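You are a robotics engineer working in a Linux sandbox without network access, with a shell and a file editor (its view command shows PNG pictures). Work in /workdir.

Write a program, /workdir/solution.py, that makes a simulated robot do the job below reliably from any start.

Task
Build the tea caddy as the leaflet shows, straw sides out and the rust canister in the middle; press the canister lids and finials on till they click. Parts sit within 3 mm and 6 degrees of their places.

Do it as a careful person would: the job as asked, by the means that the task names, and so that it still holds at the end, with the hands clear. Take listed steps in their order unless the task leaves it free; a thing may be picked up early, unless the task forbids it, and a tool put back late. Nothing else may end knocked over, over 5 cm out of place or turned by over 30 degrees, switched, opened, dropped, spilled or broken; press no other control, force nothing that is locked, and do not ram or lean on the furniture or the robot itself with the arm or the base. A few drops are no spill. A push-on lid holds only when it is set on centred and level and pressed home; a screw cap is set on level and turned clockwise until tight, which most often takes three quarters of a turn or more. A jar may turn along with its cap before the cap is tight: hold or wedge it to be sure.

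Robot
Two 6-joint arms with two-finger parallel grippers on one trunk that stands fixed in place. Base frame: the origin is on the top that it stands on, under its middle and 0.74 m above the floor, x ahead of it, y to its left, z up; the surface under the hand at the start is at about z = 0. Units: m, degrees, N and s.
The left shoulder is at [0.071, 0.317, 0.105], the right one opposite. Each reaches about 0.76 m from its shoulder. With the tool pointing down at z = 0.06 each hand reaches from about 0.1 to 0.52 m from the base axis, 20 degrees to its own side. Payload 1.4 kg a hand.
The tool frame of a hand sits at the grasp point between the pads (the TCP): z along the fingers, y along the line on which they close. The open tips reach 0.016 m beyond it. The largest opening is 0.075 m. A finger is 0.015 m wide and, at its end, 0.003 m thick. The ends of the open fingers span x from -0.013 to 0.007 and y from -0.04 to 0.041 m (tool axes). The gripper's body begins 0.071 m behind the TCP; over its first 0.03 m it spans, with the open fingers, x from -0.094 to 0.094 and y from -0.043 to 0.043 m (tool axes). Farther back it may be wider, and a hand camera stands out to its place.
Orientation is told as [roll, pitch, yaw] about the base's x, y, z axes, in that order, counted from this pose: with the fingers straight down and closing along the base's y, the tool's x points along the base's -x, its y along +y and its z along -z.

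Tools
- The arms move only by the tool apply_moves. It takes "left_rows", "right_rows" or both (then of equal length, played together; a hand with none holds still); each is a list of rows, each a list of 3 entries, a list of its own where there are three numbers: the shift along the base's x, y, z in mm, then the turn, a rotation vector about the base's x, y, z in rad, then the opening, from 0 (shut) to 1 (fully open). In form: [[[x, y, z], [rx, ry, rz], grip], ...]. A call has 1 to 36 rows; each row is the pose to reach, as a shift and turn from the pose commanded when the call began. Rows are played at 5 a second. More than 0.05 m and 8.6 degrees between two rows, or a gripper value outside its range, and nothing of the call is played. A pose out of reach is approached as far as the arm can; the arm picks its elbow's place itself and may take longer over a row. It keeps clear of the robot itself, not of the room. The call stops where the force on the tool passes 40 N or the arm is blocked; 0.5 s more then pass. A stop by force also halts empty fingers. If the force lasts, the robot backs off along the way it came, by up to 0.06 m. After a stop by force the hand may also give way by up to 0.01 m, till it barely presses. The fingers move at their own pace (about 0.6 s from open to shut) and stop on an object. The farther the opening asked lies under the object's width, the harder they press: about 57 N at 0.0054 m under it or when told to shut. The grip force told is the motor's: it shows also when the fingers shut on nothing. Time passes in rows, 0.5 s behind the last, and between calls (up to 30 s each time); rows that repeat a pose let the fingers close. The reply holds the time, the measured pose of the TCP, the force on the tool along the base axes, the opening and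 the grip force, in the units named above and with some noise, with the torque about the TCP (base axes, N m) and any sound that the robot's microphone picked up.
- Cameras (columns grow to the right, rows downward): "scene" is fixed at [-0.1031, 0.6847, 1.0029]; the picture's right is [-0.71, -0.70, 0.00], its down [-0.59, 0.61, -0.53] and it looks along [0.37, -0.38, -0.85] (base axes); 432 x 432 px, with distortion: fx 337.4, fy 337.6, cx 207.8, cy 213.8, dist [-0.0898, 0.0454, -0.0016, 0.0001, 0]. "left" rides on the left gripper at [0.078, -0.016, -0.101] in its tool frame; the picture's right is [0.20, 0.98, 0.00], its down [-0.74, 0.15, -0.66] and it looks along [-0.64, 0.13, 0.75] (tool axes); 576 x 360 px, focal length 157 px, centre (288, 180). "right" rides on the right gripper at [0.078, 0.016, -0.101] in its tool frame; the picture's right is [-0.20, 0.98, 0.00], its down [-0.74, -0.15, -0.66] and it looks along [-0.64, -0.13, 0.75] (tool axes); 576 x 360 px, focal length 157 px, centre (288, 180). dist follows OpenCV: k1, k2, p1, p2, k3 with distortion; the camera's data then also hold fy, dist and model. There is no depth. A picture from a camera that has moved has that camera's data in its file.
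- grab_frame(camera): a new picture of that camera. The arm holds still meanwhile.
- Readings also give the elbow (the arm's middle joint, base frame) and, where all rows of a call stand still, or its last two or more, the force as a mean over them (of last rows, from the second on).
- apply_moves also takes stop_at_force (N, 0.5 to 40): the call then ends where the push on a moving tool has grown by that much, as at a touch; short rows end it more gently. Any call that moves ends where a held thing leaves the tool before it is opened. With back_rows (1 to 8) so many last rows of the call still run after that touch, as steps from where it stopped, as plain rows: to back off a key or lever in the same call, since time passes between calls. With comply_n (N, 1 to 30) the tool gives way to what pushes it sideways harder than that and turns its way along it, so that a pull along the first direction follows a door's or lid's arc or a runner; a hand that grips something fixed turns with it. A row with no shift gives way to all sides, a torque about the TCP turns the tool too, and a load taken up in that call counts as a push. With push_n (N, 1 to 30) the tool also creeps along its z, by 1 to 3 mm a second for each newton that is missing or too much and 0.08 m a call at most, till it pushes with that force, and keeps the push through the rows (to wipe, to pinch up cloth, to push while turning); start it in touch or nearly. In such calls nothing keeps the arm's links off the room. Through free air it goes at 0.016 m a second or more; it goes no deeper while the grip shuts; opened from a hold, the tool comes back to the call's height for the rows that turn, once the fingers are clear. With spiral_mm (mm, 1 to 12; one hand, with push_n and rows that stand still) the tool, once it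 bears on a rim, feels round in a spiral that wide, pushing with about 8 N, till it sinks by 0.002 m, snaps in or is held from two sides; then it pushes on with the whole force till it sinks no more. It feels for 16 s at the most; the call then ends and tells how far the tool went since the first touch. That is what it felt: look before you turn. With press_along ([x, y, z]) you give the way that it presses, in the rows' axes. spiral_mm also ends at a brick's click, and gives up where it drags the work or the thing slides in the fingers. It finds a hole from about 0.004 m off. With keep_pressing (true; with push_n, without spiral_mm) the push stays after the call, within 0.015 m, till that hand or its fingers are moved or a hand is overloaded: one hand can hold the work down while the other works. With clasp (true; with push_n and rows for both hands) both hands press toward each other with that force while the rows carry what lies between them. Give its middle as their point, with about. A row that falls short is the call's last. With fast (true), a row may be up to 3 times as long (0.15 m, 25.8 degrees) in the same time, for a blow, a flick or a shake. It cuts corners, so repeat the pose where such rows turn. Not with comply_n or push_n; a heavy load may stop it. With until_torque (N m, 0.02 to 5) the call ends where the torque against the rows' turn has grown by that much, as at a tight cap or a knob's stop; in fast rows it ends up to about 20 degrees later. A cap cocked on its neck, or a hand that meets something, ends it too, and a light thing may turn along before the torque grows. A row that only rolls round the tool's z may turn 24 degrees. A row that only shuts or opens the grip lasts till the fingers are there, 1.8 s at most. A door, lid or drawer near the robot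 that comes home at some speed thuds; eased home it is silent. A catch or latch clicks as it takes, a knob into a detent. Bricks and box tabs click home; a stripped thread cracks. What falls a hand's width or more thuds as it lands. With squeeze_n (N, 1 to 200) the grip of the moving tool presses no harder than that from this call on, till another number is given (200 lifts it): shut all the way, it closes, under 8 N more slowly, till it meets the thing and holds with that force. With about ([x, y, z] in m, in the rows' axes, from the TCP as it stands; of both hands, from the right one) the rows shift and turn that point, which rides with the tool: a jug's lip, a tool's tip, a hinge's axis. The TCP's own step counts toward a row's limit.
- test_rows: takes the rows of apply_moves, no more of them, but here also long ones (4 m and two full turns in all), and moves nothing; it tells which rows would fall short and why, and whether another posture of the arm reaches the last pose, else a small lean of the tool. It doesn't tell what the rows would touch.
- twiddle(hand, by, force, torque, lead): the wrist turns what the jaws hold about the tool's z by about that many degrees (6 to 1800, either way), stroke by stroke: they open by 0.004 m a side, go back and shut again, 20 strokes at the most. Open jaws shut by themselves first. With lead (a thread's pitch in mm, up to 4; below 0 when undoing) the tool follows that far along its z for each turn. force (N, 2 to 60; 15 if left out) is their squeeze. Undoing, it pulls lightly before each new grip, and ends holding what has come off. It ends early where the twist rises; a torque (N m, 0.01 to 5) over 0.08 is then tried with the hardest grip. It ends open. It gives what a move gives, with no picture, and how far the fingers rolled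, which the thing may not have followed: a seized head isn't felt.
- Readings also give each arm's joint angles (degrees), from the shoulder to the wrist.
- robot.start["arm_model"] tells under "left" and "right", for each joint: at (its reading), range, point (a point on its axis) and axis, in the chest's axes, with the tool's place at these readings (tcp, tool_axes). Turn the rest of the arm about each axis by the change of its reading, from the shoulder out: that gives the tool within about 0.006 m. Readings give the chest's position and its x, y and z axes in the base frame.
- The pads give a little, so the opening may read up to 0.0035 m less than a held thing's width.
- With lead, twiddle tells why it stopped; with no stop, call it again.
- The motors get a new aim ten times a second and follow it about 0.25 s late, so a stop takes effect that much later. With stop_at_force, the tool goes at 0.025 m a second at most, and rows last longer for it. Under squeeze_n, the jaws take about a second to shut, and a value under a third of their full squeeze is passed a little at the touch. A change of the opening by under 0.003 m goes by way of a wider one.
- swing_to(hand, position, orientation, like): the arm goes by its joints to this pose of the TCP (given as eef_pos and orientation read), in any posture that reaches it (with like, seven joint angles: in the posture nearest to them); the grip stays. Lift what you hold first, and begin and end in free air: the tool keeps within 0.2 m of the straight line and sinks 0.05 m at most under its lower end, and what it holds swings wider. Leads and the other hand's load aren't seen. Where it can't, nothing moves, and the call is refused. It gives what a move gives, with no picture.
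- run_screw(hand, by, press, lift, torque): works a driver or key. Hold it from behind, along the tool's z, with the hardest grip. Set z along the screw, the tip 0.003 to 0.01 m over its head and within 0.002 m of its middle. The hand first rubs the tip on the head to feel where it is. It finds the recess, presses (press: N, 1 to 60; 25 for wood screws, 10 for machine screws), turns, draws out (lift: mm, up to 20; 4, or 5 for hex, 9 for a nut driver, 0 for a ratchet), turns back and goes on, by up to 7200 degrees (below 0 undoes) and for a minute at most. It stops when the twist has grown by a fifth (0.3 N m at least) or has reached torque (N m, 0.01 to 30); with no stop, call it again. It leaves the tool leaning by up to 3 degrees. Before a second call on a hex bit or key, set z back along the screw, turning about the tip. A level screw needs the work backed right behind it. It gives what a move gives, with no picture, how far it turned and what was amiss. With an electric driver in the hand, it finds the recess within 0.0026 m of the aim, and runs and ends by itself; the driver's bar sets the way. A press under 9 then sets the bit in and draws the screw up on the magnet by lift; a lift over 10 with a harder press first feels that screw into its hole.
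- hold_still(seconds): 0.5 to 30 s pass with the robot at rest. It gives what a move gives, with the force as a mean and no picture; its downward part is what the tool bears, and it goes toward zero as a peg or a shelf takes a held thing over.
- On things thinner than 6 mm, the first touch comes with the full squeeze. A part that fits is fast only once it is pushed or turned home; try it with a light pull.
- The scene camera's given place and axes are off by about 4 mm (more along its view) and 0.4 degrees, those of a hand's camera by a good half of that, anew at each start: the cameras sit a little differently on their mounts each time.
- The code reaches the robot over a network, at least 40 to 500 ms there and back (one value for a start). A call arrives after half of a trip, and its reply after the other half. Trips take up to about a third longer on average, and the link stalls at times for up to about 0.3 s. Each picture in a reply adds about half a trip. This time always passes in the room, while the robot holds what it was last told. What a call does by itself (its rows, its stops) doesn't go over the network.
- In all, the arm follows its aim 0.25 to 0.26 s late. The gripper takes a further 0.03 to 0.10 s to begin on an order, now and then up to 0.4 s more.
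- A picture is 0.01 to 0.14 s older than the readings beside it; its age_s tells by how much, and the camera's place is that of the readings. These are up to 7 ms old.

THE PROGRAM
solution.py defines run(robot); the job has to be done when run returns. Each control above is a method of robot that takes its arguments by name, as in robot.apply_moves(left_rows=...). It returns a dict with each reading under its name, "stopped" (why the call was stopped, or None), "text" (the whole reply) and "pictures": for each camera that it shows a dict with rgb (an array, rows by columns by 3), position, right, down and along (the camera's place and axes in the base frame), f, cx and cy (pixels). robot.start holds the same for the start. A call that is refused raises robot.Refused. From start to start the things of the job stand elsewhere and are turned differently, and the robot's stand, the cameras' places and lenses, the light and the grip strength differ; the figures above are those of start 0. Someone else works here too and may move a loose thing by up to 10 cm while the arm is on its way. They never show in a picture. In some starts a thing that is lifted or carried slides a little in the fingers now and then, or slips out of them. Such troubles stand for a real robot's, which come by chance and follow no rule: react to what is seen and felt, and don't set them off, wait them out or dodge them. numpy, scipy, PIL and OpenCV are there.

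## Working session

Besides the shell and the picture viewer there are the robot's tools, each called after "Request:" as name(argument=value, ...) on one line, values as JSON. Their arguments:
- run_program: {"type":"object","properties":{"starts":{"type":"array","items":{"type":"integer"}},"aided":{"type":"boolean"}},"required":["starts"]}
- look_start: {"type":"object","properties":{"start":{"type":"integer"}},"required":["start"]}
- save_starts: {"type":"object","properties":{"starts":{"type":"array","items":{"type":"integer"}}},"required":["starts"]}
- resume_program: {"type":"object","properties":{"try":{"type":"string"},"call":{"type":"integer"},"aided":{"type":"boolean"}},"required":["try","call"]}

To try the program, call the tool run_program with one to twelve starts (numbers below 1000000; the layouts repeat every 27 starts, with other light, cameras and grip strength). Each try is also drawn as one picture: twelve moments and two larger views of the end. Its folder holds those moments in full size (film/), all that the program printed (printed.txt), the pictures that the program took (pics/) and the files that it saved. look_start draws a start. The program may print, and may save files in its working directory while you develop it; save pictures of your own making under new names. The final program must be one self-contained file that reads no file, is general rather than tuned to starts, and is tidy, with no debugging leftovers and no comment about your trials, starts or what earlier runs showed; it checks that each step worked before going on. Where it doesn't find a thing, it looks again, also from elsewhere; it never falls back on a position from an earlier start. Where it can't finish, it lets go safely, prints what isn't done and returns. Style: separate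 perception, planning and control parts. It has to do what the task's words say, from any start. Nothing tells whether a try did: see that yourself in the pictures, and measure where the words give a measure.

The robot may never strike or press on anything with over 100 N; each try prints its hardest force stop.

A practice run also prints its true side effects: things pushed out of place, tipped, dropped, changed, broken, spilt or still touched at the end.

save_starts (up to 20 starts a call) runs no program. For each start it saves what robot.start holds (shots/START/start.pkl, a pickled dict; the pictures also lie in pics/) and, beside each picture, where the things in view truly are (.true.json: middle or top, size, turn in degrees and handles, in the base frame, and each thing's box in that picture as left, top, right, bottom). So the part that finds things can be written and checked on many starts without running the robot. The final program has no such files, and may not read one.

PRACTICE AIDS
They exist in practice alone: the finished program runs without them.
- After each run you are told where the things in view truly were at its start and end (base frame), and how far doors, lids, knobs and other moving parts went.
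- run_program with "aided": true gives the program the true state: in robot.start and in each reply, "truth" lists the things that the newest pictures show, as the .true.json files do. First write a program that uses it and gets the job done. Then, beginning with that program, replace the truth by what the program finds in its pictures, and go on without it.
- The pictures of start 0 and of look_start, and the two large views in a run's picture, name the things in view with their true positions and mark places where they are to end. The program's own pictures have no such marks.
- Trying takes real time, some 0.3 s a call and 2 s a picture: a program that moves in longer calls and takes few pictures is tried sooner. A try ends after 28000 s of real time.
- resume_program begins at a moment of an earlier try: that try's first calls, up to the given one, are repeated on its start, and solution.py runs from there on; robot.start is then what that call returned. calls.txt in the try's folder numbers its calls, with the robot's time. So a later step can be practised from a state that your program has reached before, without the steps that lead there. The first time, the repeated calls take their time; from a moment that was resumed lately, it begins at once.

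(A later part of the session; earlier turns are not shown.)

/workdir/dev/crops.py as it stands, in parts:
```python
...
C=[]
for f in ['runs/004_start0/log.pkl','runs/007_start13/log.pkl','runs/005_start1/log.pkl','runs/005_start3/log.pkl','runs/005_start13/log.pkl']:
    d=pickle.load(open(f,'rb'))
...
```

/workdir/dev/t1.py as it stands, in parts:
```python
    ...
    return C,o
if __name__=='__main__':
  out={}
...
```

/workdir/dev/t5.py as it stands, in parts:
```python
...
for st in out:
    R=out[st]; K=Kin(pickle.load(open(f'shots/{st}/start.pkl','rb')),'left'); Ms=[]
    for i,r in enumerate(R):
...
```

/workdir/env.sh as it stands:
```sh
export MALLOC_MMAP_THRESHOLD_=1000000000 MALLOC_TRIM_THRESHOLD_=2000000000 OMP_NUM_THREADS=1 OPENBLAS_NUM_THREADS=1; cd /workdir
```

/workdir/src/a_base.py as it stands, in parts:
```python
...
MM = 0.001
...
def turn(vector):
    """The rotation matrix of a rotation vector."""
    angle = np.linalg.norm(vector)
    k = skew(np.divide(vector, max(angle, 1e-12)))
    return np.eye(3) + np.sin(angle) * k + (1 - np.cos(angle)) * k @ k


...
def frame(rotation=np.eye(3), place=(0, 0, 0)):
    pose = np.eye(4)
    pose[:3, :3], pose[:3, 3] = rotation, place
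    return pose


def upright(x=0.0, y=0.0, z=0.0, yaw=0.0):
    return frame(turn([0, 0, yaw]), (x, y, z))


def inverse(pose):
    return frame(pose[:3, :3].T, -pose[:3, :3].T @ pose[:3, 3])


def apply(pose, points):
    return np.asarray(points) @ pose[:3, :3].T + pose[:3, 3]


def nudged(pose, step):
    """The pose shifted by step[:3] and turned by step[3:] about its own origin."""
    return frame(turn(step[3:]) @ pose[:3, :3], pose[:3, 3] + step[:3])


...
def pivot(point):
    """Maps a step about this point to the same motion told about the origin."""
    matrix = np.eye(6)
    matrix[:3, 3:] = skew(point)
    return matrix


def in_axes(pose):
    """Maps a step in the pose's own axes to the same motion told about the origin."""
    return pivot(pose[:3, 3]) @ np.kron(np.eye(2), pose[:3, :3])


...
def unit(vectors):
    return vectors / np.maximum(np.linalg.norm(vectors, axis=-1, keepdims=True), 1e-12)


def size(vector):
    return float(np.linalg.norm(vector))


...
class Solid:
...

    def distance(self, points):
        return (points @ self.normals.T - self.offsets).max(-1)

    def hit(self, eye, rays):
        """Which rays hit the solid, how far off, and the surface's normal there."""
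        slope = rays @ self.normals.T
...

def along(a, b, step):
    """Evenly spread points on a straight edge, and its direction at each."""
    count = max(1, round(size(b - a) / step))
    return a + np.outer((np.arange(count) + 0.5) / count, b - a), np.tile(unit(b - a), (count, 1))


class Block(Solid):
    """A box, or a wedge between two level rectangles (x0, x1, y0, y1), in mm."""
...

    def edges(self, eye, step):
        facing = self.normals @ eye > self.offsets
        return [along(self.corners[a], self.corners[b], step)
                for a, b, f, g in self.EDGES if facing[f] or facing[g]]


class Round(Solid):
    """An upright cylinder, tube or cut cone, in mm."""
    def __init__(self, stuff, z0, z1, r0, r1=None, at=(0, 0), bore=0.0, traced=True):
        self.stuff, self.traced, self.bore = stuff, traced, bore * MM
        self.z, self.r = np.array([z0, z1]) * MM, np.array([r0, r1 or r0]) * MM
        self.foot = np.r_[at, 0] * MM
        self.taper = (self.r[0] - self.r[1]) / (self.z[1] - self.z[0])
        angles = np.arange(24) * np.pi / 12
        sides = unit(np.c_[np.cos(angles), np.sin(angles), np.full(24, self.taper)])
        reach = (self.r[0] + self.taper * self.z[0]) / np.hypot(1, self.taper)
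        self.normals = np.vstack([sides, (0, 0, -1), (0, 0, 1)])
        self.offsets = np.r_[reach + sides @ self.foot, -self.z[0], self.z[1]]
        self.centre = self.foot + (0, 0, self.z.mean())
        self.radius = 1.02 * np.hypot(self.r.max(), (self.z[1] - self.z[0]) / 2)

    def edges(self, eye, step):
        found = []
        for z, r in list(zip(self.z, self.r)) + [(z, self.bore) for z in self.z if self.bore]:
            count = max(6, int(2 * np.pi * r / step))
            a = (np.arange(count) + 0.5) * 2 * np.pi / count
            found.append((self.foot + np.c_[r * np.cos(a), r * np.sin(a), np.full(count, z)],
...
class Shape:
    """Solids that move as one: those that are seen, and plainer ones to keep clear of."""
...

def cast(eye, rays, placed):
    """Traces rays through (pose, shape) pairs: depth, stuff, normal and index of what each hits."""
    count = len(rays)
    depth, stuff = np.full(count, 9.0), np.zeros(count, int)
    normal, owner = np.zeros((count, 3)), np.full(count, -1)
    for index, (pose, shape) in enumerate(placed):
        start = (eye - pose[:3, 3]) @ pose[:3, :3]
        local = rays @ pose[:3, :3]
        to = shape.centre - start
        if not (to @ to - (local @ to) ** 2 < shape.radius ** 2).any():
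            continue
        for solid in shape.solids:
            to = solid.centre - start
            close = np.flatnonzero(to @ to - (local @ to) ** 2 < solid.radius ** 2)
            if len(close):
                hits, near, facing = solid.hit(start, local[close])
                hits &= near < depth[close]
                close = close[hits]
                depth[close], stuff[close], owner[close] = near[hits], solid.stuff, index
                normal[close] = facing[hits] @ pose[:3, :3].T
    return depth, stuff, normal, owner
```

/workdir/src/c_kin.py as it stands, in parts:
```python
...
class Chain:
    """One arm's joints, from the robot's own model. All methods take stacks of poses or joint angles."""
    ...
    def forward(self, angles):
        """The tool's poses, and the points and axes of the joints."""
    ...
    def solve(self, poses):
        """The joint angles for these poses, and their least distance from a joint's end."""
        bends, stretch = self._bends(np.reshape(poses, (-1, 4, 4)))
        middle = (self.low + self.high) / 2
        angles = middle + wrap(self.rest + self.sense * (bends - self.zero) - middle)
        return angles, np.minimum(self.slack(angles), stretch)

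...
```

View /workdir/v/a.png

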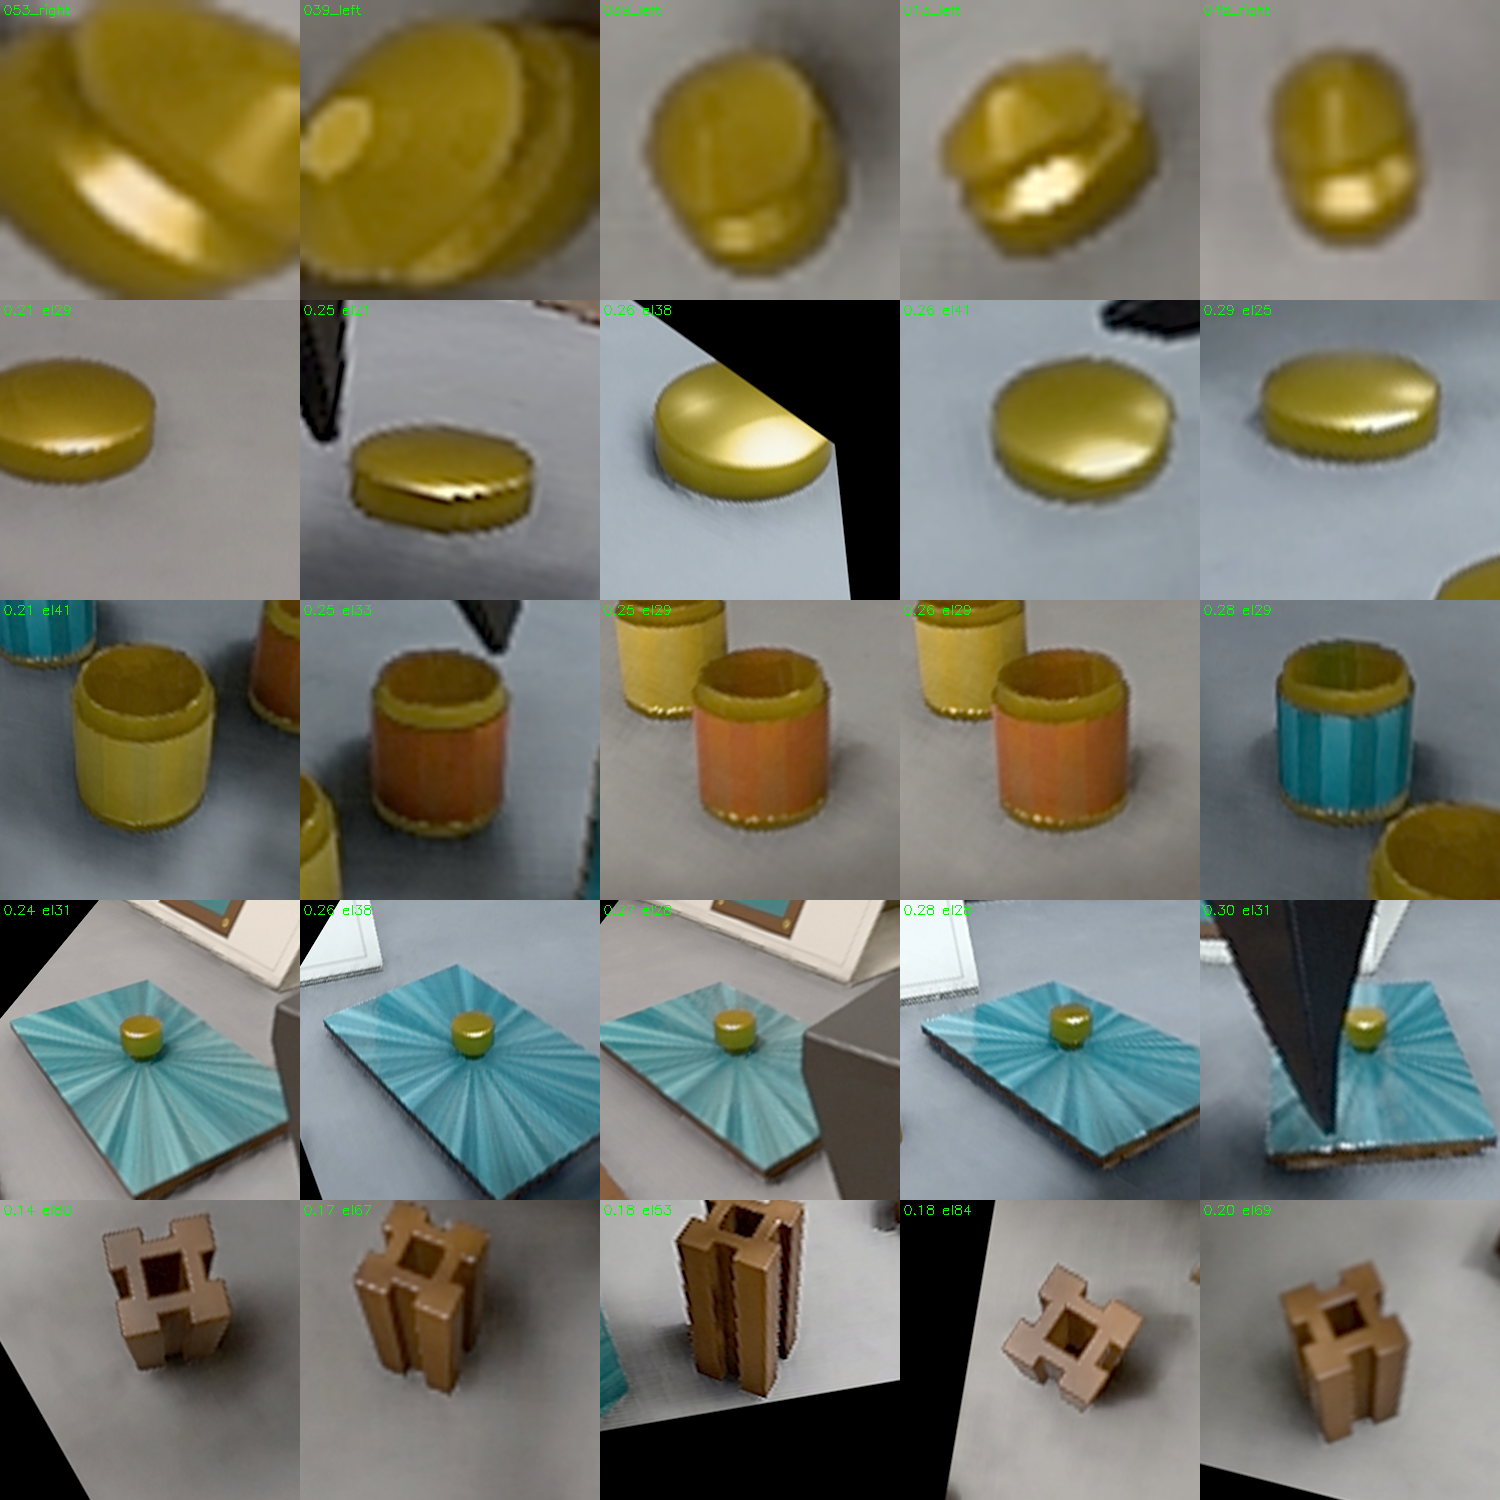

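```bash
. /workdir/env.sh; python3 - <<'E'
import re
s=open('src/a_base.py').read()
a=s.index('def cast(')
s=s[:a]+'''def cast(eye, rays, placed):
    """Traces rays through (pose, shape) pairs: depth, stuff, normal and index of what each hits."""
    count = len(rays)
    depth, stuff = np.full(count, 9.0), np.zeros(count, int)
    normal, owner = np.zeros((count, 3)), np.full(count, -1)
    for index, (pose, shape) in enumerate(placed):
        chosen = grazing(apply(pose, shape.centre) - eye, shape.radius, rays)
        start, local = (eye - pose[:3, 3]) @ pose[:3, :3], rays[chosen] @ pose[:3, :3]
        for solid in shape.solids if len(chosen) else ():
            close = grazing(solid.centre - start, solid.radius, local)
            if len(close):
                hits, near, facing = solid.hit(start, local[close])
                hits &= near < depth[chosen[close]]
                close = chosen[close[hits]]
                depth[close], stuff[close], owner[close] = near[hits], solid.stuff, index
                normal[close] = facing[hits] @ pose[:3, :3].T
    return depth, stuff, normal, owner


def grazing(centre, radius, rays):
    """The indices of the rays from the origin that pass through a ball."""
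    beyond = centre @ centre - radius ** 2
    return np.flatnonzero(rays @ centre > (np.sqrt(beyond) if beyond > 0 else -9))
'''
s=s.replace('''        self.radius = 1.02 * np.hypot(self.r.max(), (self.z[1] - self.z[0]) / 2)
''','''        self.radius = 1.02 * np.hypot(self.r.max(), (self.z[1] - self.z[0]) / 2)

    def distance(self, points):
        z = points[..., 2]
        wall = np.linalg.norm(points[..., :2] - self.foot[:2], axis=-1) - self.r[0] + self.taper * (z - self.z[0])
        return corner_distance(np.stack([wall / np.hypot(1, self.taper), self.z[0] - z, z - self.z[1]], -1))
''')
s=s.replace('''    def distance(self, points):
        return (points @ self.normals.T - self.offsets).max(-1)

''','')
s=s.replace('''    def edges(self, eye, step):
        facing =''','''    def distance(self, points):
        return corner_distance(points @ self.normals.T - self.offsets)

    def edges(self, eye, step):
        facing =''')
s=s.replace('''def along(a, b, step):''','''def corner_distance(beyond):
    """The distance from a solid, given the distances beyond its square-set faces; below 0 inside."""
    return np.linalg.norm(np.maximum(beyond, 0), axis=-1) + np.minimum(beyond.max(-1), 0)


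def along(a, b, step):''')
open('src/a_base.py','w').write(s)
E
cat > src/b_shapes.py <<'E'


# =============================================================================
# Shapes of the things, in mm, each standing on z = 0
# =============================================================================

TABLE, DARK, WOOD, HOLE, BRASS, TEAL, RUST, GOLD, PALE, BOARD, PAPER = range(11)
CHROMA = np.array([(0, 0), (0, 0), (.27, -.02), (.27, -.02), (.43, .15), (-.28, .22), (.5, -.12), (.45, .17),
                   (.14, 0), (.33, .07), (.03, 0)])
CORNERS = [(1, 1), (-1, 1), (-1, -1), (1, -1)]


def square(x, y=None, at=(0, 0)):
    """A rectangle by its half widths."""
    return at[0] - x, at[0] + x, at[1] - (y or x), at[1] + (y or x)

E
cat > dev/pshapes.py <<'E'
# parametric shapes for measuring
from core import *
G0=dict(p_th=15.,p_lx=99.5,p_ly=69.5,p_rw=3.6,p_rh=73.,p_pr=2.9,p_top=95.5,p_ro=23.4,p_ri=21.,p_rg=19.5,
 c_r=20.3,c_h=36.,c_nr=19.5,c_top=42.5,c_b=18.3,c_z=2.,
 l_r=21.4,l_h=9.5,l_r1=19.,l_h1=11.,l_r2=8.,l_top=12.,
 o_w=12.,o_g=3.6,o_d=8.,o_h=60.,o_b=4.3,
 f_r=7.5,f_h=11.,f_r1=5.,f_h1=13.,f_r2=6.,f_h2=15.,f_r3=1.8,f_top=23.,
 s_x=70.5,s_y=44.,s_z0=5.,s_z1=10.,s_px=65.,s_py=39.,s_kr=10.,s_k0=16.,s_k1=30.,s_ks=6.,
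 k_x=94.,k_y=64.,k_h=10.,k_ix=67.,k_iy=41.,k_b=4.3,
 a_l=71.,a_s=41.,a_t=2.5,a_h=59.,
 r_x=35.,r_y=78.,r_h=18.)
def shapes(G):
    g=type('g',(),G); S={}
    rods=[(80*i,50*j) for i,j in CORNERS]
    S['caddy plinth']=[Block(WOOD,0,g.p_th,square(g.p_lx,g.p_ly))]+[Block(BRASS,g.p_th,g.p_rh,square(g.p_rw,at=a)) for a in rods]+[Round(BRASS,g.p_rh,g.p_top,g.p_pr,at=a) for a in rods]+[Round(BRASS,g.p_th,g.p_rg,g.p_ro,at=(47*i,0),bore=g.p_ri) for i in(-1,0,1)]
    for n,c in(('teal',TEAL),('rust',RUST),('golden',GOLD)):
        S[n+' tea canister']=[Round(BRASS,0,g.c_z,g.c_r),Round(c,g.c_z,g.c_h,g.c_r),Round(BRASS,g.c_h,g.c_top,g.c_nr,bore=g.c_b),Round(BRASS,g.c_h,g.c_h+.1,g.c_nr,traced=False)]
    S['canister lid']=[Round(BRASS,0,g.l_h,g.l_r),Round(BRASS,g.l_h,g.l_top,g.l_r,g.l_r2,traced=False)]
    m=(g.o_w+g.o_g)/2
    S['grooved post']=[Block(WOOD,0,g.o_h,square(g.o_w-m,at=(m*i,m*j))) for i,j in CORNERS]+[Block(WOOD,0,g.o_h,square(g.o_d,g.o_g)),Block(WOOD,0,g.o_h,square(g.o_g,g.o_d)),Block(HOLE,g.o_h,g.o_h+.05,square(g.o_b))]
    S['brass finial']=[Round(BRASS,0,g.f_h,g.f_r),Round(BRASS,g.f_h,g.f_h2,g.f_r1,traced=False),Round(BRASS,g.f_h2,g.f_top,g.f_r2,g.f_r3)]
    S['sunburst lid']=[Block(WOOD,0,g.s_z0,square(g.s_px,g.s_py)),Block(WOOD,g.s_z0,g.s_z1,square(g.s_x,g.s_y)),Block(TEAL,g.s_z1,g.s_z1+.05,square(g.s_x,g.s_y),traced=False),Round(BRASS,g.s_z1,g.s_k0,g.s_ks,g.s_kr,traced=False),Round(BRASS,g.s_k0,g.s_k1,g.s_kr)]
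    S['caddy collar']=[Block(WOOD,0,g.k_h,r) for r in((-g.k_x,g.k_x,g.k_iy,g.k_y),(-g.k_x,g.k_x,-g.k_y,-g.k_iy),(g.k_ix,g.k_x,-g.k_iy,g.k_iy),(-g.k_x,-g.k_ix,-g.k_iy,g.k_iy))]+[Block(HOLE,g.k_h,g.k_h+.05,square(g.k_b,at=a)) for a in rods]
    for n,l in(('long',g.a_l),('short',g.a_s)):
        S[n+' straw panel']=[Block(PALE,0,g.a_h,square(l,g.a_t)),Block(TEAL,0,g.a_h,square(l,.03,(0,-g.a_t)),traced=False),Block(BOARD,0,g.a_h,square(l,.03,(0,g.a_t)),traced=False)]
    S['rack']=[Block(BOARD,0,g.r_h,square(g.r_x,g.r_y))]
    return {k:Shape(v) for k,v in S.items()}
E
cat > src/d_see.py <<'E'


# =============================================================================
# Perception: pictures, and how well a shape's edges lie on them
# =============================================================================

def sample(image, pixels):
    flat = pixels.reshape(len(pixels), -1, 2).astype(np.float32)
    values = cv2.remap(image, flat[..., 0], flat[..., 1], cv2.INTER_LINEAR, borderMode=cv2.BORDER_REPLICATE)
    return values.reshape(pixels.shape[:-1] + image.shape[2:])


def chroma_of(rgb):
    """Red against blue, and green against both, whatever the brightness."""
    red, green, blue = np.moveaxis(rgb, -1, 0)
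    return np.stack([red - blue, 2 * green - red - blue], -1) / (red + green + blue + 12)[..., None]


class Picture:
    """A hand camera's picture, balanced so that the table is grey, with that hand's reading."""

    def __init__(self, shot, hand):
        self.hand, self.reading = hand, hand.reading
        self.focal, self.middle = shot["f"], np.array([shot["cx"], shot["cy"]]) - 0.5
        rgb = shot["rgb"].astype(np.float32)
        pixels = rgb[::4, ::4].reshape(-1, 3)
        shares = pixels / (pixels.sum(1, keepdims=True) + 1e-6)
        shares, grey = shares[(pixels.sum(1) > 150) & (pixels.max(1) < 235)], hand.grey
        for width in (0.09, 0.05, 0.025, 0.015):
            close = shares[np.linalg.norm(shares - grey, axis=1) < width]
            grey = np.median(close, axis=0) if len(close) > 300 else grey
        self.grey, self.image = grey, rgb / (3 * grey).astype(np.float32)
        self.chroma = chroma_of(self.image)
        self.extent = np.array(rgb.shape[1::-1])

    def project(self, points):
        return points[..., :2] / np.maximum(points[..., 2:], 1e-3) * self.focal + self.middle

    def rays(self, pixels):
        return unit(np.concatenate([(pixels - self.middle) / self.focal, np.ones(pixels.shape[:-1] + (1,))], -1))

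    def shows(self, points, border=3):
        pixels = self.project(points)
        return (points[..., 2] > 0.02) & (pixels > border).all(-1) & (pixels < self.extent - 1 - border).all(-1)


class Outline:
    """Points on the edges of one thing that a camera should see, with the stuff on either side."""

    def __init__(self, picture, camera, placed, index, spacing=2.5):
        pose, shape = placed[index]
        view = inverse(camera) @ pose
        eye = inverse(view)[:3, 3]
        edges = [(*edge, np.full(len(edge[0]), number)) for number, solid in enumerate(shape.solids) if solid.traced
                 for edge in solid.edges(eye, spacing * max(size(solid.centre - eye), 0.1) / picture.focal)]
        points, tangents, solids = (np.concatenate(column) for column in zip(*edges))
        spots = apply(view, points)
        pixels = picture.project(spots)
        runs = picture.project(apply(view, points + 1e-4 * tangents)) - pixels
        keep = picture.shows(spots) & (np.linalg.norm(runs, axis=1) * spots[:, 2] > 2.5e-5 * picture.focal)
        points, solids, spots, pixels, runs = (a[keep] for a in (points, solids, spots, pixels, runs))
        normals = unit(runs[:, ::-1] * (-1, 1))
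        rays = picture.rays(np.concatenate([pixels + k * normals for k in (0, -0.8, 0.8)])) @ camera[:3, :3].T
        depth, stuff, facing, owner = (a.reshape(3, len(points), *a.shape[1:]) for a in cast(camera[:3, 3], rays, placed))
        reach, own = np.linalg.norm(spots, axis=1), owner[1:] == index
        keep = (depth[0] > reach - 1.2 * MM) & own.any(0) & (own | (depth[1:] > reach - 2 * MM)).all(0)
        keep &= (stuff[1] != stuff[2]) | ((facing[1] * facing[2]).sum(1) < 0.7) | (abs(depth[1] - depth[2]) > 6 * MM)
        self.picture, self.points, self.normals, self.solids = picture, points[keep], normals[keep], solids[keep]
        self.stuffs, self.outward = stuff[1:, keep], (own[0] * 1.0 - own[1])[keep]
        self.change = CHROMA[self.stuffs[1]] - CHROMA[self.stuffs[0]]
        self.bold = np.linalg.norm(self.change, axis=1) > 0.1

    def __len__(self):
        return len(self.points)

    def slopes(self, view):
        """How far each point moves across its edge, in pixels, for a step in the thing's own axes."""
        spots = apply(view, self.points)
        pull = np.c_[self.normals, -(self.normals * spots[:, :2]).sum(1) / spots[:, 2]]
        pull = pull * (self.picture.focal / spots[:, 2:]) @ view[:3, :3]
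        return np.c_[pull, np.cross(self.points, pull)]

    def match(self, view, reach):
        """Looks across each edge for a step of the right colours: how far off it lies, and how clear it is."""
        picture, normals = self.picture, self.normals[:, None]
        span = np.ceil(np.max(reach)) + 2.5
        offsets = np.arange(-span, span + 0.1, 0.5)
        line = picture.project(apply(view, self.points))[:, None] + offsets[:, None] * normals
        colours = sum(sample(picture.image, line + k * normals[..., ::-1] * (1, -1)) for k in (-1, 0, 1)) / 3
        steps = colours[:, 2:] - colours[:, :-2]
        strength = np.sqrt(steps.mean(-1) ** 2 + 3 * steps.var(-1))
        before, here, after, offsets = strength[:, 2:-4], strength[:, 3:-3], strength[:, 4:-2], offsets[4:-4]
        chroma = chroma_of(colours)
        change, wanted = chroma[:, 8:] - chroma[:, :-8], self.change[:, None]
        fits = np.where(self.bold[:, None],
                        np.clip(2 * (change * wanted).sum(-1) / ((wanted ** 2).sum(-1) + 1e-6), 0, 1),
                        0.7 * np.clip(1.3 - 5 * np.linalg.norm(change, axis=-1), 0, 1))
        far = offsets / np.reshape(reach, (-1, 1))
        score = (here >= before) * (here > after) * here / (here + 8) * fits * np.exp(-far ** 2 / 2) * (abs(far) < 1.2)
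        best = np.arange(len(score)), score.argmax(1)
        a, b, c = before[best], here[best], after[best]
        clear = score[best] * (score[best] > 0.12)
        return (offsets[best[1]] + 0.25 * (a - c) / np.minimum(a - 2 * b + c, -1e-6)) * (clear > 0), clear

    def contrast(self, views, width):
        """For many views at once: how well the colours on both sides of the edges agree, from 0 to about 1."""
        chosen = np.flatnonzero(self.bold)
        chosen = chosen[::1 + len(chosen) // 120]
        spots = self.points[chosen] @ views[:, :3, :3].transpose(0, 2, 1) + views[:, None, :3, 3]
        pixels, side, wanted = self.picture.project(spots), width * self.normals[chosen], self.change[chosen]
        change = sample(self.picture.chroma, pixels + side) - sample(self.picture.chroma, pixels - side)
        return np.clip((change * wanted).sum(-1) / (wanted ** 2).sum(1), -0.5, 0.9).mean(1)
E
cat > dev/core.py <<'E'
import glob as _g
exec(compile(''.join(open(f).read() for f in sorted(_g.glob('/workdir/src/[a-z]_*.py'))),'/workdir/dev/_all.py','exec'))
E
python3 - <<'E'
import pickle,sys,numpy as np
sys.path.insert(0,'/workdir/dev')
from core import *
st=pickle.load(open('/workdir/shots/0/start.pkl','rb'))
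np.set_printoptions(precision=4,suppress=True,linewidth=200)
for s in('left','right'):
    c=Chain(st,s); print(c.points,c.axes,np.degrees(c.low),np.degrees(c.high),c.wrist,c.links,c.shoulder)
print([k for k in st])
E
```

```text
[[0.06   0.2999 0.0641]
 [0.0707 0.3168 0.105 ]
 [0.1247 0.402  0.349 ]
 [0.2596 0.6151 0.3464]
 [0.2811 0.6491 0.2728]
 [0.2601 0.6161 0.2372]] [[ 0.      0.     -1.    ]
 [-0.8448  0.535   0.    ]
 [-0.8448  0.535   0.    ]
 [-0.8448  0.535   0.    ]
 [ 0.535   0.8448  0.0099]
 [-0.0014 -0.0109  0.9999]] [-148.  -88.    2.  -88.    2. -118.] [173. 118. 175.  88. 178. 118.] [-0.0441 -0.0001 -0.1663] [0.2640284833119336, 0.2522228776300833, 0.07399733008902709] (0.02000249984376955, np.float64(0.105))
[[ 0.06   -0.3001  0.0641]
 [ 0.08   -0.2999  0.105 ]
 [ 0.1983 -0.2992  0.3411]
 [ 0.4501 -0.2975  0.355 ]
 [ 0.487  -0.2973  0.2797]
 [ 0.4463 -0.2973  0.2458]] [[ 0.      0.      1.    ]
 [-0.0066  1.      0.    ]
 [-0.0066  1.      0.    ]
 [-0.0066  1.      0.    ]
 [-0.9994 -0.0066  0.035 ]
 [-0.035   0.006  -0.9994]] [-148.  -88.    2.  -88.    2. -118.] [173. 118. 175.  88. 178. 118.] [-0.044  -0.     -0.1663] [0.2640806505596349, 0.25218909571985865, 0.07396365794687637] (0.020000999975001255, np.float64(0.105))
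['stopped', 'text', 'time', 'left_eef_pos', 'left_orientation', 'left_force', 'left_moment', 'left_gripper_width', 'left_finger_force', 'left_joint angles', 'left_elbow', 'right_eef_pos', 'right_orientation', 'right_force', 'right_moment', 'right_gripper_width', 'right_finger_force', 'right_joint angles', 'right_elbow', 'chest position', 'chest axes', 'pictures', 'arm_model']
```

```bash
. /workdir/env.sh; cat >> src/d_see.py <<'E'

    def blur(self, view, doubt):
        """How far off, in pixels, the edges may be for this covariance of the thing's pose."""
        slopes = self.slopes(view)
        return float(np.sqrt(np.percentile((slopes @ doubt * slopes).sum(1), 80)))

    def fit(self, view, doubt, step, reaches):
        """Draws the outline onto the picture. Gives the step, the information gained and the share of edges met."""
        for reach in reaches:
            now = view @ stepped(step)
            offsets, clear = self.match(now, reach)
            slopes = np.c_[self.slopes(now), self.outward]
            misses, offsets = offsets, offsets + slopes[:, :6] @ step
            for tolerance in (reach, 0.5 * reach, 0.3 * reach):
                weights = clear / (1 + (misses / tolerance) ** 2) / (EDGE_NOISE ** 2 * (1 + len(self) / 40))
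                normal, pull = slopes.T @ (slopes * weights[:, None]), slopes.T @ (weights * offsets)
                swell = normal[6] / (normal[6, 6] + EDGE_SWELL ** -2)
                information = (normal - np.outer(swell, normal[6]))[:6, :6]
                step = doubt @ np.linalg.solve(information @ doubt + np.eye(6), (pull - swell * pull[6])[:6])
                grown = pull[6] / (normal[6, 6] + EDGE_SWELL ** -2) - swell[:6] @ step
                misses = offsets - slopes @ np.r_[step, grown]
        return step, information, float(((clear > 0.15) & (abs(misses) < 0.9))[self.bold].mean())


EDGE_NOISE, EDGE_SWELL = 0.4, 0.2


def stepped(steps):
    """The poses that steps in a thing's own axes lead to."""
    steps = np.asarray(steps)
    poses = np.zeros(steps.shape[:-1] + (4, 4))
    poses[..., :3, :3] = Rotation.from_rotvec(steps[..., 3:]).as_matrix()
    poses[..., :3, 3], poses[..., 3, 3] = steps[..., :3], 1
    return poses


def grope(sights, doubt, blur, count=500):
    """Searches, by narrowing random draws, for the step that lays (outline, view) pairs best on their pictures."""
    draws = np.random.default_rng(0)
    root, best, spread = np.linalg.cholesky(doubt), np.zeros(6), 1.3 * np.eye(6)
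    for width in np.geomspace(np.clip(blur / 2, 2, 7), 1.5, 4):
        tries = best + np.vstack([np.zeros(6), draws.normal(size=(count, 6)) @ spread.T])
        poses = stepped(tries @ root.T)
        scores = np.average([outline.contrast(view @ poses, width) for outline, view in sights], axis=0,
                            weights=[np.sqrt(outline.bold.sum()) for outline, _ in sights])
        order = np.argsort(0.002 * (tries ** 2).sum(1) - scores)
        best, around = tries[order[0]], tries[order[1:20]] - tries[order[0]]
        spread, count = np.linalg.cholesky(around.T @ around / 25 + 1e-6 * np.eye(6)), 250
    return root @ best, float(scores[order[0]])
E
cat > src/e_scene.py <<'E'


# =============================================================================
# Perception: where everything is, as one Kalman filter over the things and the arms' errors
# =============================================================================

def spreads(level, height, tilt, yaw):
    """Standard deviations of a pose, given in mm and degrees."""
    return np.array([level * MM, level * MM, height * MM, tilt * DEG, tilt * DEG, yaw * DEG])


class Thing:
    """A shape with a place: on the table, on another thing or in a hand."""

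    def __init__(self, name, shape, local, parent=None):
        self.name, self.shape, self.local, self.parent, self.slot = name, shape, local, parent, None
        self.seen = None

    @property
    def pose(self):
        return self.parent.pose @ self.local if self.parent else self.local

    def sway(self, count):
        """How the filter's errors move this thing, told about the origin."""
        slopes = self.parent.sway(count) if self.parent else np.zeros((6, count))
        if self.slot:
            slopes[:, self.slot] += in_axes(self.pose)
        return slopes

    def correct(self, step):
        self.local = self.local @ stepped(step)


class Hand:
    """Where a hand truly is: its reading, put right for the joints' offsets, sag and play and for the base's lean."""
    OFFSET, SAG, PLAY, BASE, STRAY = (slice(6 * i, 6 * i + 6) for i in range(5))
    MASSES = 1.3, 1.0, 0.45, 0.4, 0.7
    STRAY_SPREAD = spreads(0.6, 0.6, 0.13, 0.15)

    def __init__(self, start, side):
        self.side, self.chain, self.slot, self.grey = side, Chain(start, side), None, np.full(3, 1 / 3)
        self.values = np.zeros(30)
        self.values[self.SAG] = np.array([0, 0, 0, 0.4, 0.8, 1.5]) * DEG
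        self.spread = np.r_[np.array([1, 1.2, 1.2, 2.5, 2.5, 2.5]) * DEG, np.array([0.01, 0.1, 0.2, 0.3, 0.8, 0.6]) * DEG,
                            np.full(6, 0.12 * DEG), spreads(1.5, 3, 0.8, 0.3), self.STRAY_SPREAD]
        self.reading = self.chain.rest, np.zeros(6), OPEN
        self.take(self.read(start))
        shot = start["pictures"][side]
        lens = frame(Rotation.from_matrix(np.transpose([shot["right"], shot["down"], shot["along"]])).as_matrix(),
                     shot["position"])
        self.camera = Thing("camera", None, inverse(self.told) @ lens, self)
        self.palm = Thing("hand", PALMS[side], np.eye(4), self)
        self.fingers = [Thing("finger", shape, np.eye(4), self) for shape in FINGERS]

    def read(self, reply):
        """The joint angles, the side of its play that each joint lies on, and the opening."""
        turned = Rotation.from_euler("xyz", reply[self.side + "_orientation"], degrees=True).as_matrix()
        angles = self.chain.solve(frame(turned @ FINGERS_DOWN, reply[self.side + "_eef_pos"]))[0][0]
        sides = np.clip(self.reading[1] + (angles - self.reading[0]) / (0.4 * DEG), -1, 1)
        return angles, sides, reply[self.side + "_gripper_width"]

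    def take(self, reading):
        self.reading = reading
        self.angles, self.sides, self.width = reading
        self.told, self.load = self.chain.forward(self.angles)[0][0], self.loads(self.angles)[0]
        self.correct(0)

    def loads(self, angles):
        """The torque of gravity on each joint."""
        tools, points, axes = self.chain.forward(angles)
        centres = np.concatenate([(points[:, 1:5] + points[:, 2:6]) / 2, (tools @ (0.008, 0, -0.09, 1))[:, None, :3]], 1)
        moments = np.cross(centres[:, None] - points[:, :, None], np.outer(self.MASSES, (0, 0, -9.8)))
        return (np.einsum("njmk,njk->njm", moments, axes) * np.triu(np.ones((6, 5)), -1)).sum(2)

    def bias(self, load):
        return self.values[self.OFFSET] + self.values[self.SAG] * load + self.values[self.PLAY] * self.sides

    def correct(self, step):
        self.values = self.values + step
        self.base = nudged(upright(*self.chain.foot), self.values[self.BASE]) @ upright(*-self.chain.foot)
        tool, points, axes = (a[0] for a in self.chain.forward(self.angles + self.bias(self.load)))
        self.pose = nudged(self.base @ tool, self.values[self.STRAY])
        points, axes = apply(self.base, points), axes @ self.base[:3, :3].T
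        screws = np.vstack([np.cross(points, axes).T, axes.T])
        self.slopes = np.hstack([screws, screws * self.load, screws * self.sides,
                                 pivot(np.r_[self.chain.foot, 0]), pivot(self.pose[:3, 3])])

    def sway(self, count):
        slopes = np.zeros((6, count))
        slopes[:, self.slot] = self.slopes
        return slopes

    def parts(self):
        for finger, way in zip(self.fingers, (1, -1)):
            finger.local = upright(y=way * self.width / 2)
        return [self.palm] + self.fingers


class Scene:
    def __init__(self, start):
        self.doubt, self.members, self.things = np.zeros((0, 0)), [], []
        self.hands = {side: Hand(start, side) for side in ("left", "right")}
        self.distrust_hands()

    def distrust_hands(self):
        for hand in self.hands.values():
            self.restart(hand, np.diag(hand.spread ** 2))
            self.restart(hand.camera, np.diag(spreads(2, 2, 0.3, 0.3) ** 2))

    def restart(self, member, doubt):
        """Forgets what is known of a member's error, and gives it this covariance."""
        if member.slot is None:
            member.slot = slice(len(self.doubt), len(self.doubt) + len(doubt))
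            self.doubt = np.pad(self.doubt, (0, len(doubt)))
            self.members.append(member)
        self.doubt[member.slot], self.doubt[:, member.slot] = 0, 0
        self.doubt[member.slot, member.slot] = doubt

    def put(self, thing, pose, spread, parent=None):
        """Takes the thing to be at this pose, with these deviations along the base's axes, and to ride on parent."""
        thing.parent, thing.local = parent, inverse(parent.pose) @ pose if parent else pose
        axes = np.kron(np.eye(2), pose[:3, :3])
        self.restart(thing, axes.T @ np.diag(spread ** 2) @ axes)
        if thing not in self.things:
            self.things.append(thing)

    def loosen(self, thing, spread):
        """Allows for the thing having shifted by about this much."""
        axes = np.kron(np.eye(2), thing.pose[:3, :3])
        self.doubt[thing.slot, thing.slot] += axes.T @ np.diag(spread ** 2) @ axes

    def follow(self, hand, reading):
        """Takes a hand's new reading. The error that its model leaves fades as the joints turn."""
        kept = np.exp(-size(reading[0] - hand.angles) / 0.5)
        stray = np.arange(len(self.doubt))[hand.slot][hand.STRAY]
        self.doubt[stray] *= kept
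        self.doubt[:, stray] *= kept
        self.doubt[stray, stray] += (1 - kept ** 2) * hand.STRAY_SPREAD ** 2
        hand.values[hand.STRAY] *= kept
        hand.take(reading)

    def bodies(self, picture):
        return self.things + picture.hand.parts()

    def outline(self, picture, thing):
        bodies = self.bodies(picture)
        return Outline(picture, picture.hand.camera.pose, [(b.pose, b.shape) for b in bodies], bodies.index(thing))

    def observe(self, picture, things=None):
        """Fits things to a picture, the largest first, and notes in each thing's `seen` whether it was there."""
        self.follow(picture.hand, picture.reading)
        lens = inverse(picture.hand.camera.pose)
        spots = {thing: apply(lens @ thing.pose, thing.shape.centre) for thing in things or self.things}
        for thing in sorted(spots, key=lambda t: -t.shape.radius / size(spots[t])):
            large = thing.shape.radius / size(spots[thing]) * picture.focal
            thing.seen = self.fit(picture, thing) if large > 4 and picture.shows(spots[thing], -large) else None

    def fit(self, picture, thing):
        """Whether the thing is about where it is thought to be; None if too little of it is in view."""
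        camera, count = picture.hand.camera, len(self.doubt)
        outline, view = self.outline(picture, thing), inverse(camera.pose) @ thing.pose
        if outline.bold.sum() < 8:
            return None
        slopes = np.linalg.solve(in_axes(thing.pose), thing.sway(count) - camera.sway(count))
        linked = self.doubt @ slopes.T
        doubt = slopes @ linked + 1e-12 * np.eye(6)
        step, blur = np.zeros(6), outline.blur(view, doubt)
        if blur > 2.5:
            step = grope([(outline, view)], doubt, blur)[0]
            bodies = self.bodies(picture)
            placed = [(b.pose, b.shape) for b in bodies[:-3]]
            moved = thing.pose @ inverse(view @ stepped(step))
            placed += [(moved @ inverse(camera.pose) @ b.pose, b.shape) for b in bodies[-3:]]
            outline = Outline(picture, moved, placed, bodies.index(thing))
            if outline.bold.sum() < 8:
                return None
        reaches = np.minimum((4, 3, 2, 1.5), max(1.5, 1 + 2.5 * blur))
        step, information, share = outline.fit(view, doubt, step, reaches[reaches.argmin() == 0:] if 0 else reaches)
        pull = np.linalg.solve(doubt, step)
        thing.last = dict(share=share, contrast=outline.contrast((view @ stepped(step))[None], 2)[0], chi=step @ pull,
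                          blur=blur, n=int(outline.bold.sum()), outline=outline)
        if share < 0.45 or thing.last["contrast"] < 0.3 or step @ pull > 40:
            return False
        self.doubt -= linked @ np.linalg.solve(information @ doubt + np.eye(6), information @ linked.T)
        self.doubt = (self.doubt + self.doubt.T) / 2
        errors = linked @ pull
        for member in self.members:
            member.correct(errors[member.slot])
        return True
E
sed -i 's/reaches\[reaches.argmin() == 0:\] if 0 else reaches/reaches/' src/e_scene.py
cat >> src/b_shapes.py <<'E'

OPEN = 0.075


def finger(way):
    """A finger in the tool's axes, with its pad on y = 0."""
    def section(back, front, thick):
        return (back, front, *sorted((0, way * thick)))
    return Shape([Block(DARK, -10, 16, section(-15, 6, 8.5), section(-4, 5, 2)),
                  Block(DARK, -52, -10, section(-50, 8, 21), section(-15, 6, 8.5)),
                  Block(DARK, -66, -52, section(-90, 10, 25), section(-50, 8, 21))])


FINGERS = [finger(1), finger(-1)]
PALMS = {side: Shape([Block(DARK, -100, -60, (-94, 16, -45, 45)), Round(DARK, -190, -100, 32, at=(-44, 0))])
         for side in ("left", "right")}
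E
cat > dev/dv.py <<'E'
# development helpers
import sys; sys.path.insert(0,'/workdir/dev')
from core import *
import pickle,time
np.set_printoptions(linewidth=220,suppress=True,precision=2)
def tile(ims,cols,path):
    H=max(i.shape[0] for i in ims); W=max(i.shape[1] for i in ims); o=np.zeros((H*((len(ims)+cols-1)//cols),W*cols,3),np.uint8)
    for k,i in enumerate(ims): o[(k//cols)*H:(k//cols)*H+i.shape[0],(k%cols)*W:(k%cols)*W+i.shape[1]]=i
    cv2.imwrite(path,o)
def overlay(scene,pic,scale=2,around=None,half=40,things=None,label=''):
    im=np.clip((pic.image[...,::-1]/255.)**0.7*255,0,255).astype(np.uint8)
    im=cv2.resize(im,None,fx=scale,fy=scale,interpolation=cv2.INTER_CUBIC); lens=inverse(pic.hand.camera.pose)
    for t in things or scene.bodies(pic):
        try: o=scene.outline(pic,t)
        except Exception as e: continue
        if not len(o): continue
        off,cl=o.match(lens@t.pose,1.5)
        for uv,c,f in zip(pic.project(apply(lens@t.pose,o.points)),cl,off):
            p=((uv+.5)*scale-.5).round().astype(int)
            cv2.rectangle(im,tuple(p),tuple(p+(1 if scale>3 else 0)),(0,255,0) if c>0.15 and abs(f)<.9 else (255,0,255),-1)
    if around is not None:
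        u,v=pic.project(apply(lens,around)).astype(int); u=np.clip(u,half,576-half); v=np.clip(v,half,360-half); im=im[(v-half)*scale:(v+half)*scale,(u-half)*scale:(u+half)*scale]
    im=np.ascontiguousarray(im[::-1,::-1]); cv2.putText(im,label,(3,14),0,.45,(0,255,255),1); return im
def fake_reply(e,side):
    return {side+'_orientation':Rotation.from_matrix(e['R']@FINGERS_DOWN).as_euler('xyz',degrees=True),side+'_eef_pos':e['p'],side+'_gripper_width':e['w']}
def truth_pose(t): return upright(*t['centre'][:2],t['foot_top_z'][0],t['yaw']*DEG)
E
cat > dev/ba.py <<'E'
from dv import *; from pshapes import *
import os
G=dict(G0)
if os.path.exists('dev/G.pkl'): G.update(pickle.load(open('dev/G.pkl','rb')))
RUNS=[('004_start0',0),('005_start1',1),('005_start3',3),('005_start13',13),('007_start13',13)]
def replay(run,st,S,cb=None):
    start=pickle.load(open(f'shots/{st}/start.pkl','rb')); d=pickle.load(open(f'runs/{run}/log.pkl','rb')); sc=Scene(start); pics=[]
    for side,k in(('left','L'),('right','R')):
        h=sc.hands[side]
        for e in d[k]:
            h.take(h.read(fake_reply(e,side))); p=Picture(e['pic'],h); h.grey=p.grey; p.truth=e['truth']; pics.append(p)
    known={}
    for p in pics:
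        for t in p.truth: known.setdefault((t['name'],*t['centre'][:2]),t)
    things={k:Thing(k[0],S[k[0]],None) for k in known}; first=set()
    pan=[t for t in known.values() if 'panel' in t['name']]; c=np.mean([t['centre'] for t in pan],0)
    rack=Thing('rack',S['rack'],None)
    for rep in range(2):
        sc.distrust_hands(); sc.things=[]
        for k,t in known.items(): sc.put(things[k],things[k].local if rep else truth_pose(t),spreads(.7,.1 if 'panel' not in k[0] else .5,.1 if 'panel' not in k[0] else 1.5,.7))
        sc.put(rack,rack.local if rep else upright(*c[:2],0,pan[0]['yaw']*DEG),spreads(1,.1,.1,.7))
        for p in pics:
            here=[things[(t['name'],*t['centre'][:2])] for t in p.truth]
            sc.things=[t for t in things.values() if t in here or not(sum(x.name==t.name for x in things.values())>1 and t.name.startswith('caddy'))]+[rack]
            sc.observe(p)
            if rep and cb: cb(sc,p)
    return sc,pics
if __name__=='__main__':
    S=shapes(G); ims=[]; st={}
    def cb(sc,p):
        for t in sc.things:
            if t.seen is not None: st.setdefault(t.name,[]).append([t.seen,t.last['share'],t.last['contrast'],t.last['chi'],t.last['blur']])
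        if len(st.setdefault('n',[]))%23==11: ims.append(overlay(sc,p,1))
        st['n'].append([0]*5)
    for run,s in RUNS:
        t0=time.time(); sc,pics=replay(run,s,S,cb); h=sc.hands['left']
        print(run,len(pics),round(time.time()-t0,1),'off',h.values[:6]/DEG,'sag',h.values[6:12]/DEG,'play',h.values[12:18]/DEG,'base',h.values[18:21]/MM,h.values[21:24]/DEG,'cam',h.camera.local[:3,3]/MM)
    for k,v in st.items(): v=np.array(v); print(k.ljust(22),len(v),v[:,0].mean().round(2),np.median(v,0)[1:])
    tile(ims[:6],3,'v/a.png')
E
python3 dev/ba.py
```

```text
004_start0 20 3.9 off [0.13 0.02 0.54 0.78 0.31 1.  ] sag [0.   0.05 0.07 0.38 0.59 1.5 ] play [-0.06 -0.01  0.06 -0.09  0.03 -0.08] base [7.44 0.73 0.14] [ 0.07 -0.29 -0.13] cam [  80.92  -16.7  -103.44]Traceback (most recent call last):
  File "/workdir/dev/ba.py", line 36, in <module>
    t0=time.time(); sc,pics=replay(run,s,S,cb); h=sc.hands['left']
                            ~~~~~~^^^^^^^^^^^^
  File "/workdir/dev/ba.py", line 10, in replay
    for e in d[k]:
             ~^^^
KeyError: 'R'
```

```bash
. /workdir/env.sh; sed -i 's/for e in d\[k\]:/for e in d.get(k,[]):/' dev/ba.py; python3 dev/ba.py
```

```text
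004_start0 20 3.9 off [0.13 0.02 0.54 0.78 0.31 1.  ] sag [0.   0.05 0.07 0.38 0.59 1.5 ] play [-0.06 -0.01  0.06 -0.09  0.03 -0.08] base [7.44 0.73 0.14] [ 0.07 -0.29 -0.13] cam [  80.92  -16.7  -103.44]
005_start1 36 7.3 off [ 0.55  0.06  0.25 -3.25  2.76  3.83] sag [0.   0.05 0.08 0.27 0.56 0.01] play [-0.07 -0.   -0.    0.   -0.   -0.02] base [-8.92 -1.85 -1.34] [ 0.08 -1.08 -0.06] cam [  80.61  -16.6  -102.85]
005_start3 36 11.7 off [ 0.08  0.14 -0.89 -0.32  0.65  0.86] sag [0.   0.04 0.03 0.26 0.36 0.41] play [-0.11 -0.    0.    0.   -0.03 -0.03] base [-3.73 -0.57 -3.91] [ 0.04 -0.47 -0.05] cam [  75.56  -15.3  -100.97]
005_start13 36 10.5 off [ 0.04  0.43 -0.03  0.77  0.25  0.33] sag [0.   0.04 0.05 0.22 0.53 0.23] play [-0.11 -0.01 -0.   -0.   -0.02 -0.04] base [ 5.58 -0.65 -1.64] [ 0.22 -0.85 -0.03] cam [  80.17  -14.43 -104.54]
007_start13 37 6.1 off [ 0.    0.34 -0.55  0.94  0.16  0.41] sag [ 0.    0.04  0.11  0.29  0.75 -0.01] play [-0.1   0.02  0.06  0.03 -0.02 -0.05] base [ 5.82 -0.24 -2.02] [ 0.27 -0.91 -0.03] cam [  80.32  -14.6  -103.95]
n                      165 0.0 [0. 0. 0. 0.]
caddy plinth           122 1.0 [0.89 0.7  0.62 1.15]
grooved post           221 1.0 [0.97 0.86 0.17 0.19]
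sunburst lid           130 0.48 [0.67 0.29 0.35 0.24]
canister lid           173 0.98 [1.   0.8  0.13 0.2 ]
brass finial           11 0.82 [0.94 0.74 0.17 0.23]
rust tea canister      77 1.0 [0.86 0.75 0.17 0.2 ]
caddy collar           103 0.99 [0.81 0.74 0.73 0.41]
golden tea canister    42 0.98 [0.9  0.79 0.15 0.21]
short straw panel      105 0.98 [0.81 0.53 0.21 0.26]
long straw panel       158 0.92 [0.88 0.53 0.26 0.27]
rack                   67 0.99 [0.95 0.75 0.8  0.43]
teal tea canister      50 0.98 [0.82 0.7  0.15 0.18]
```

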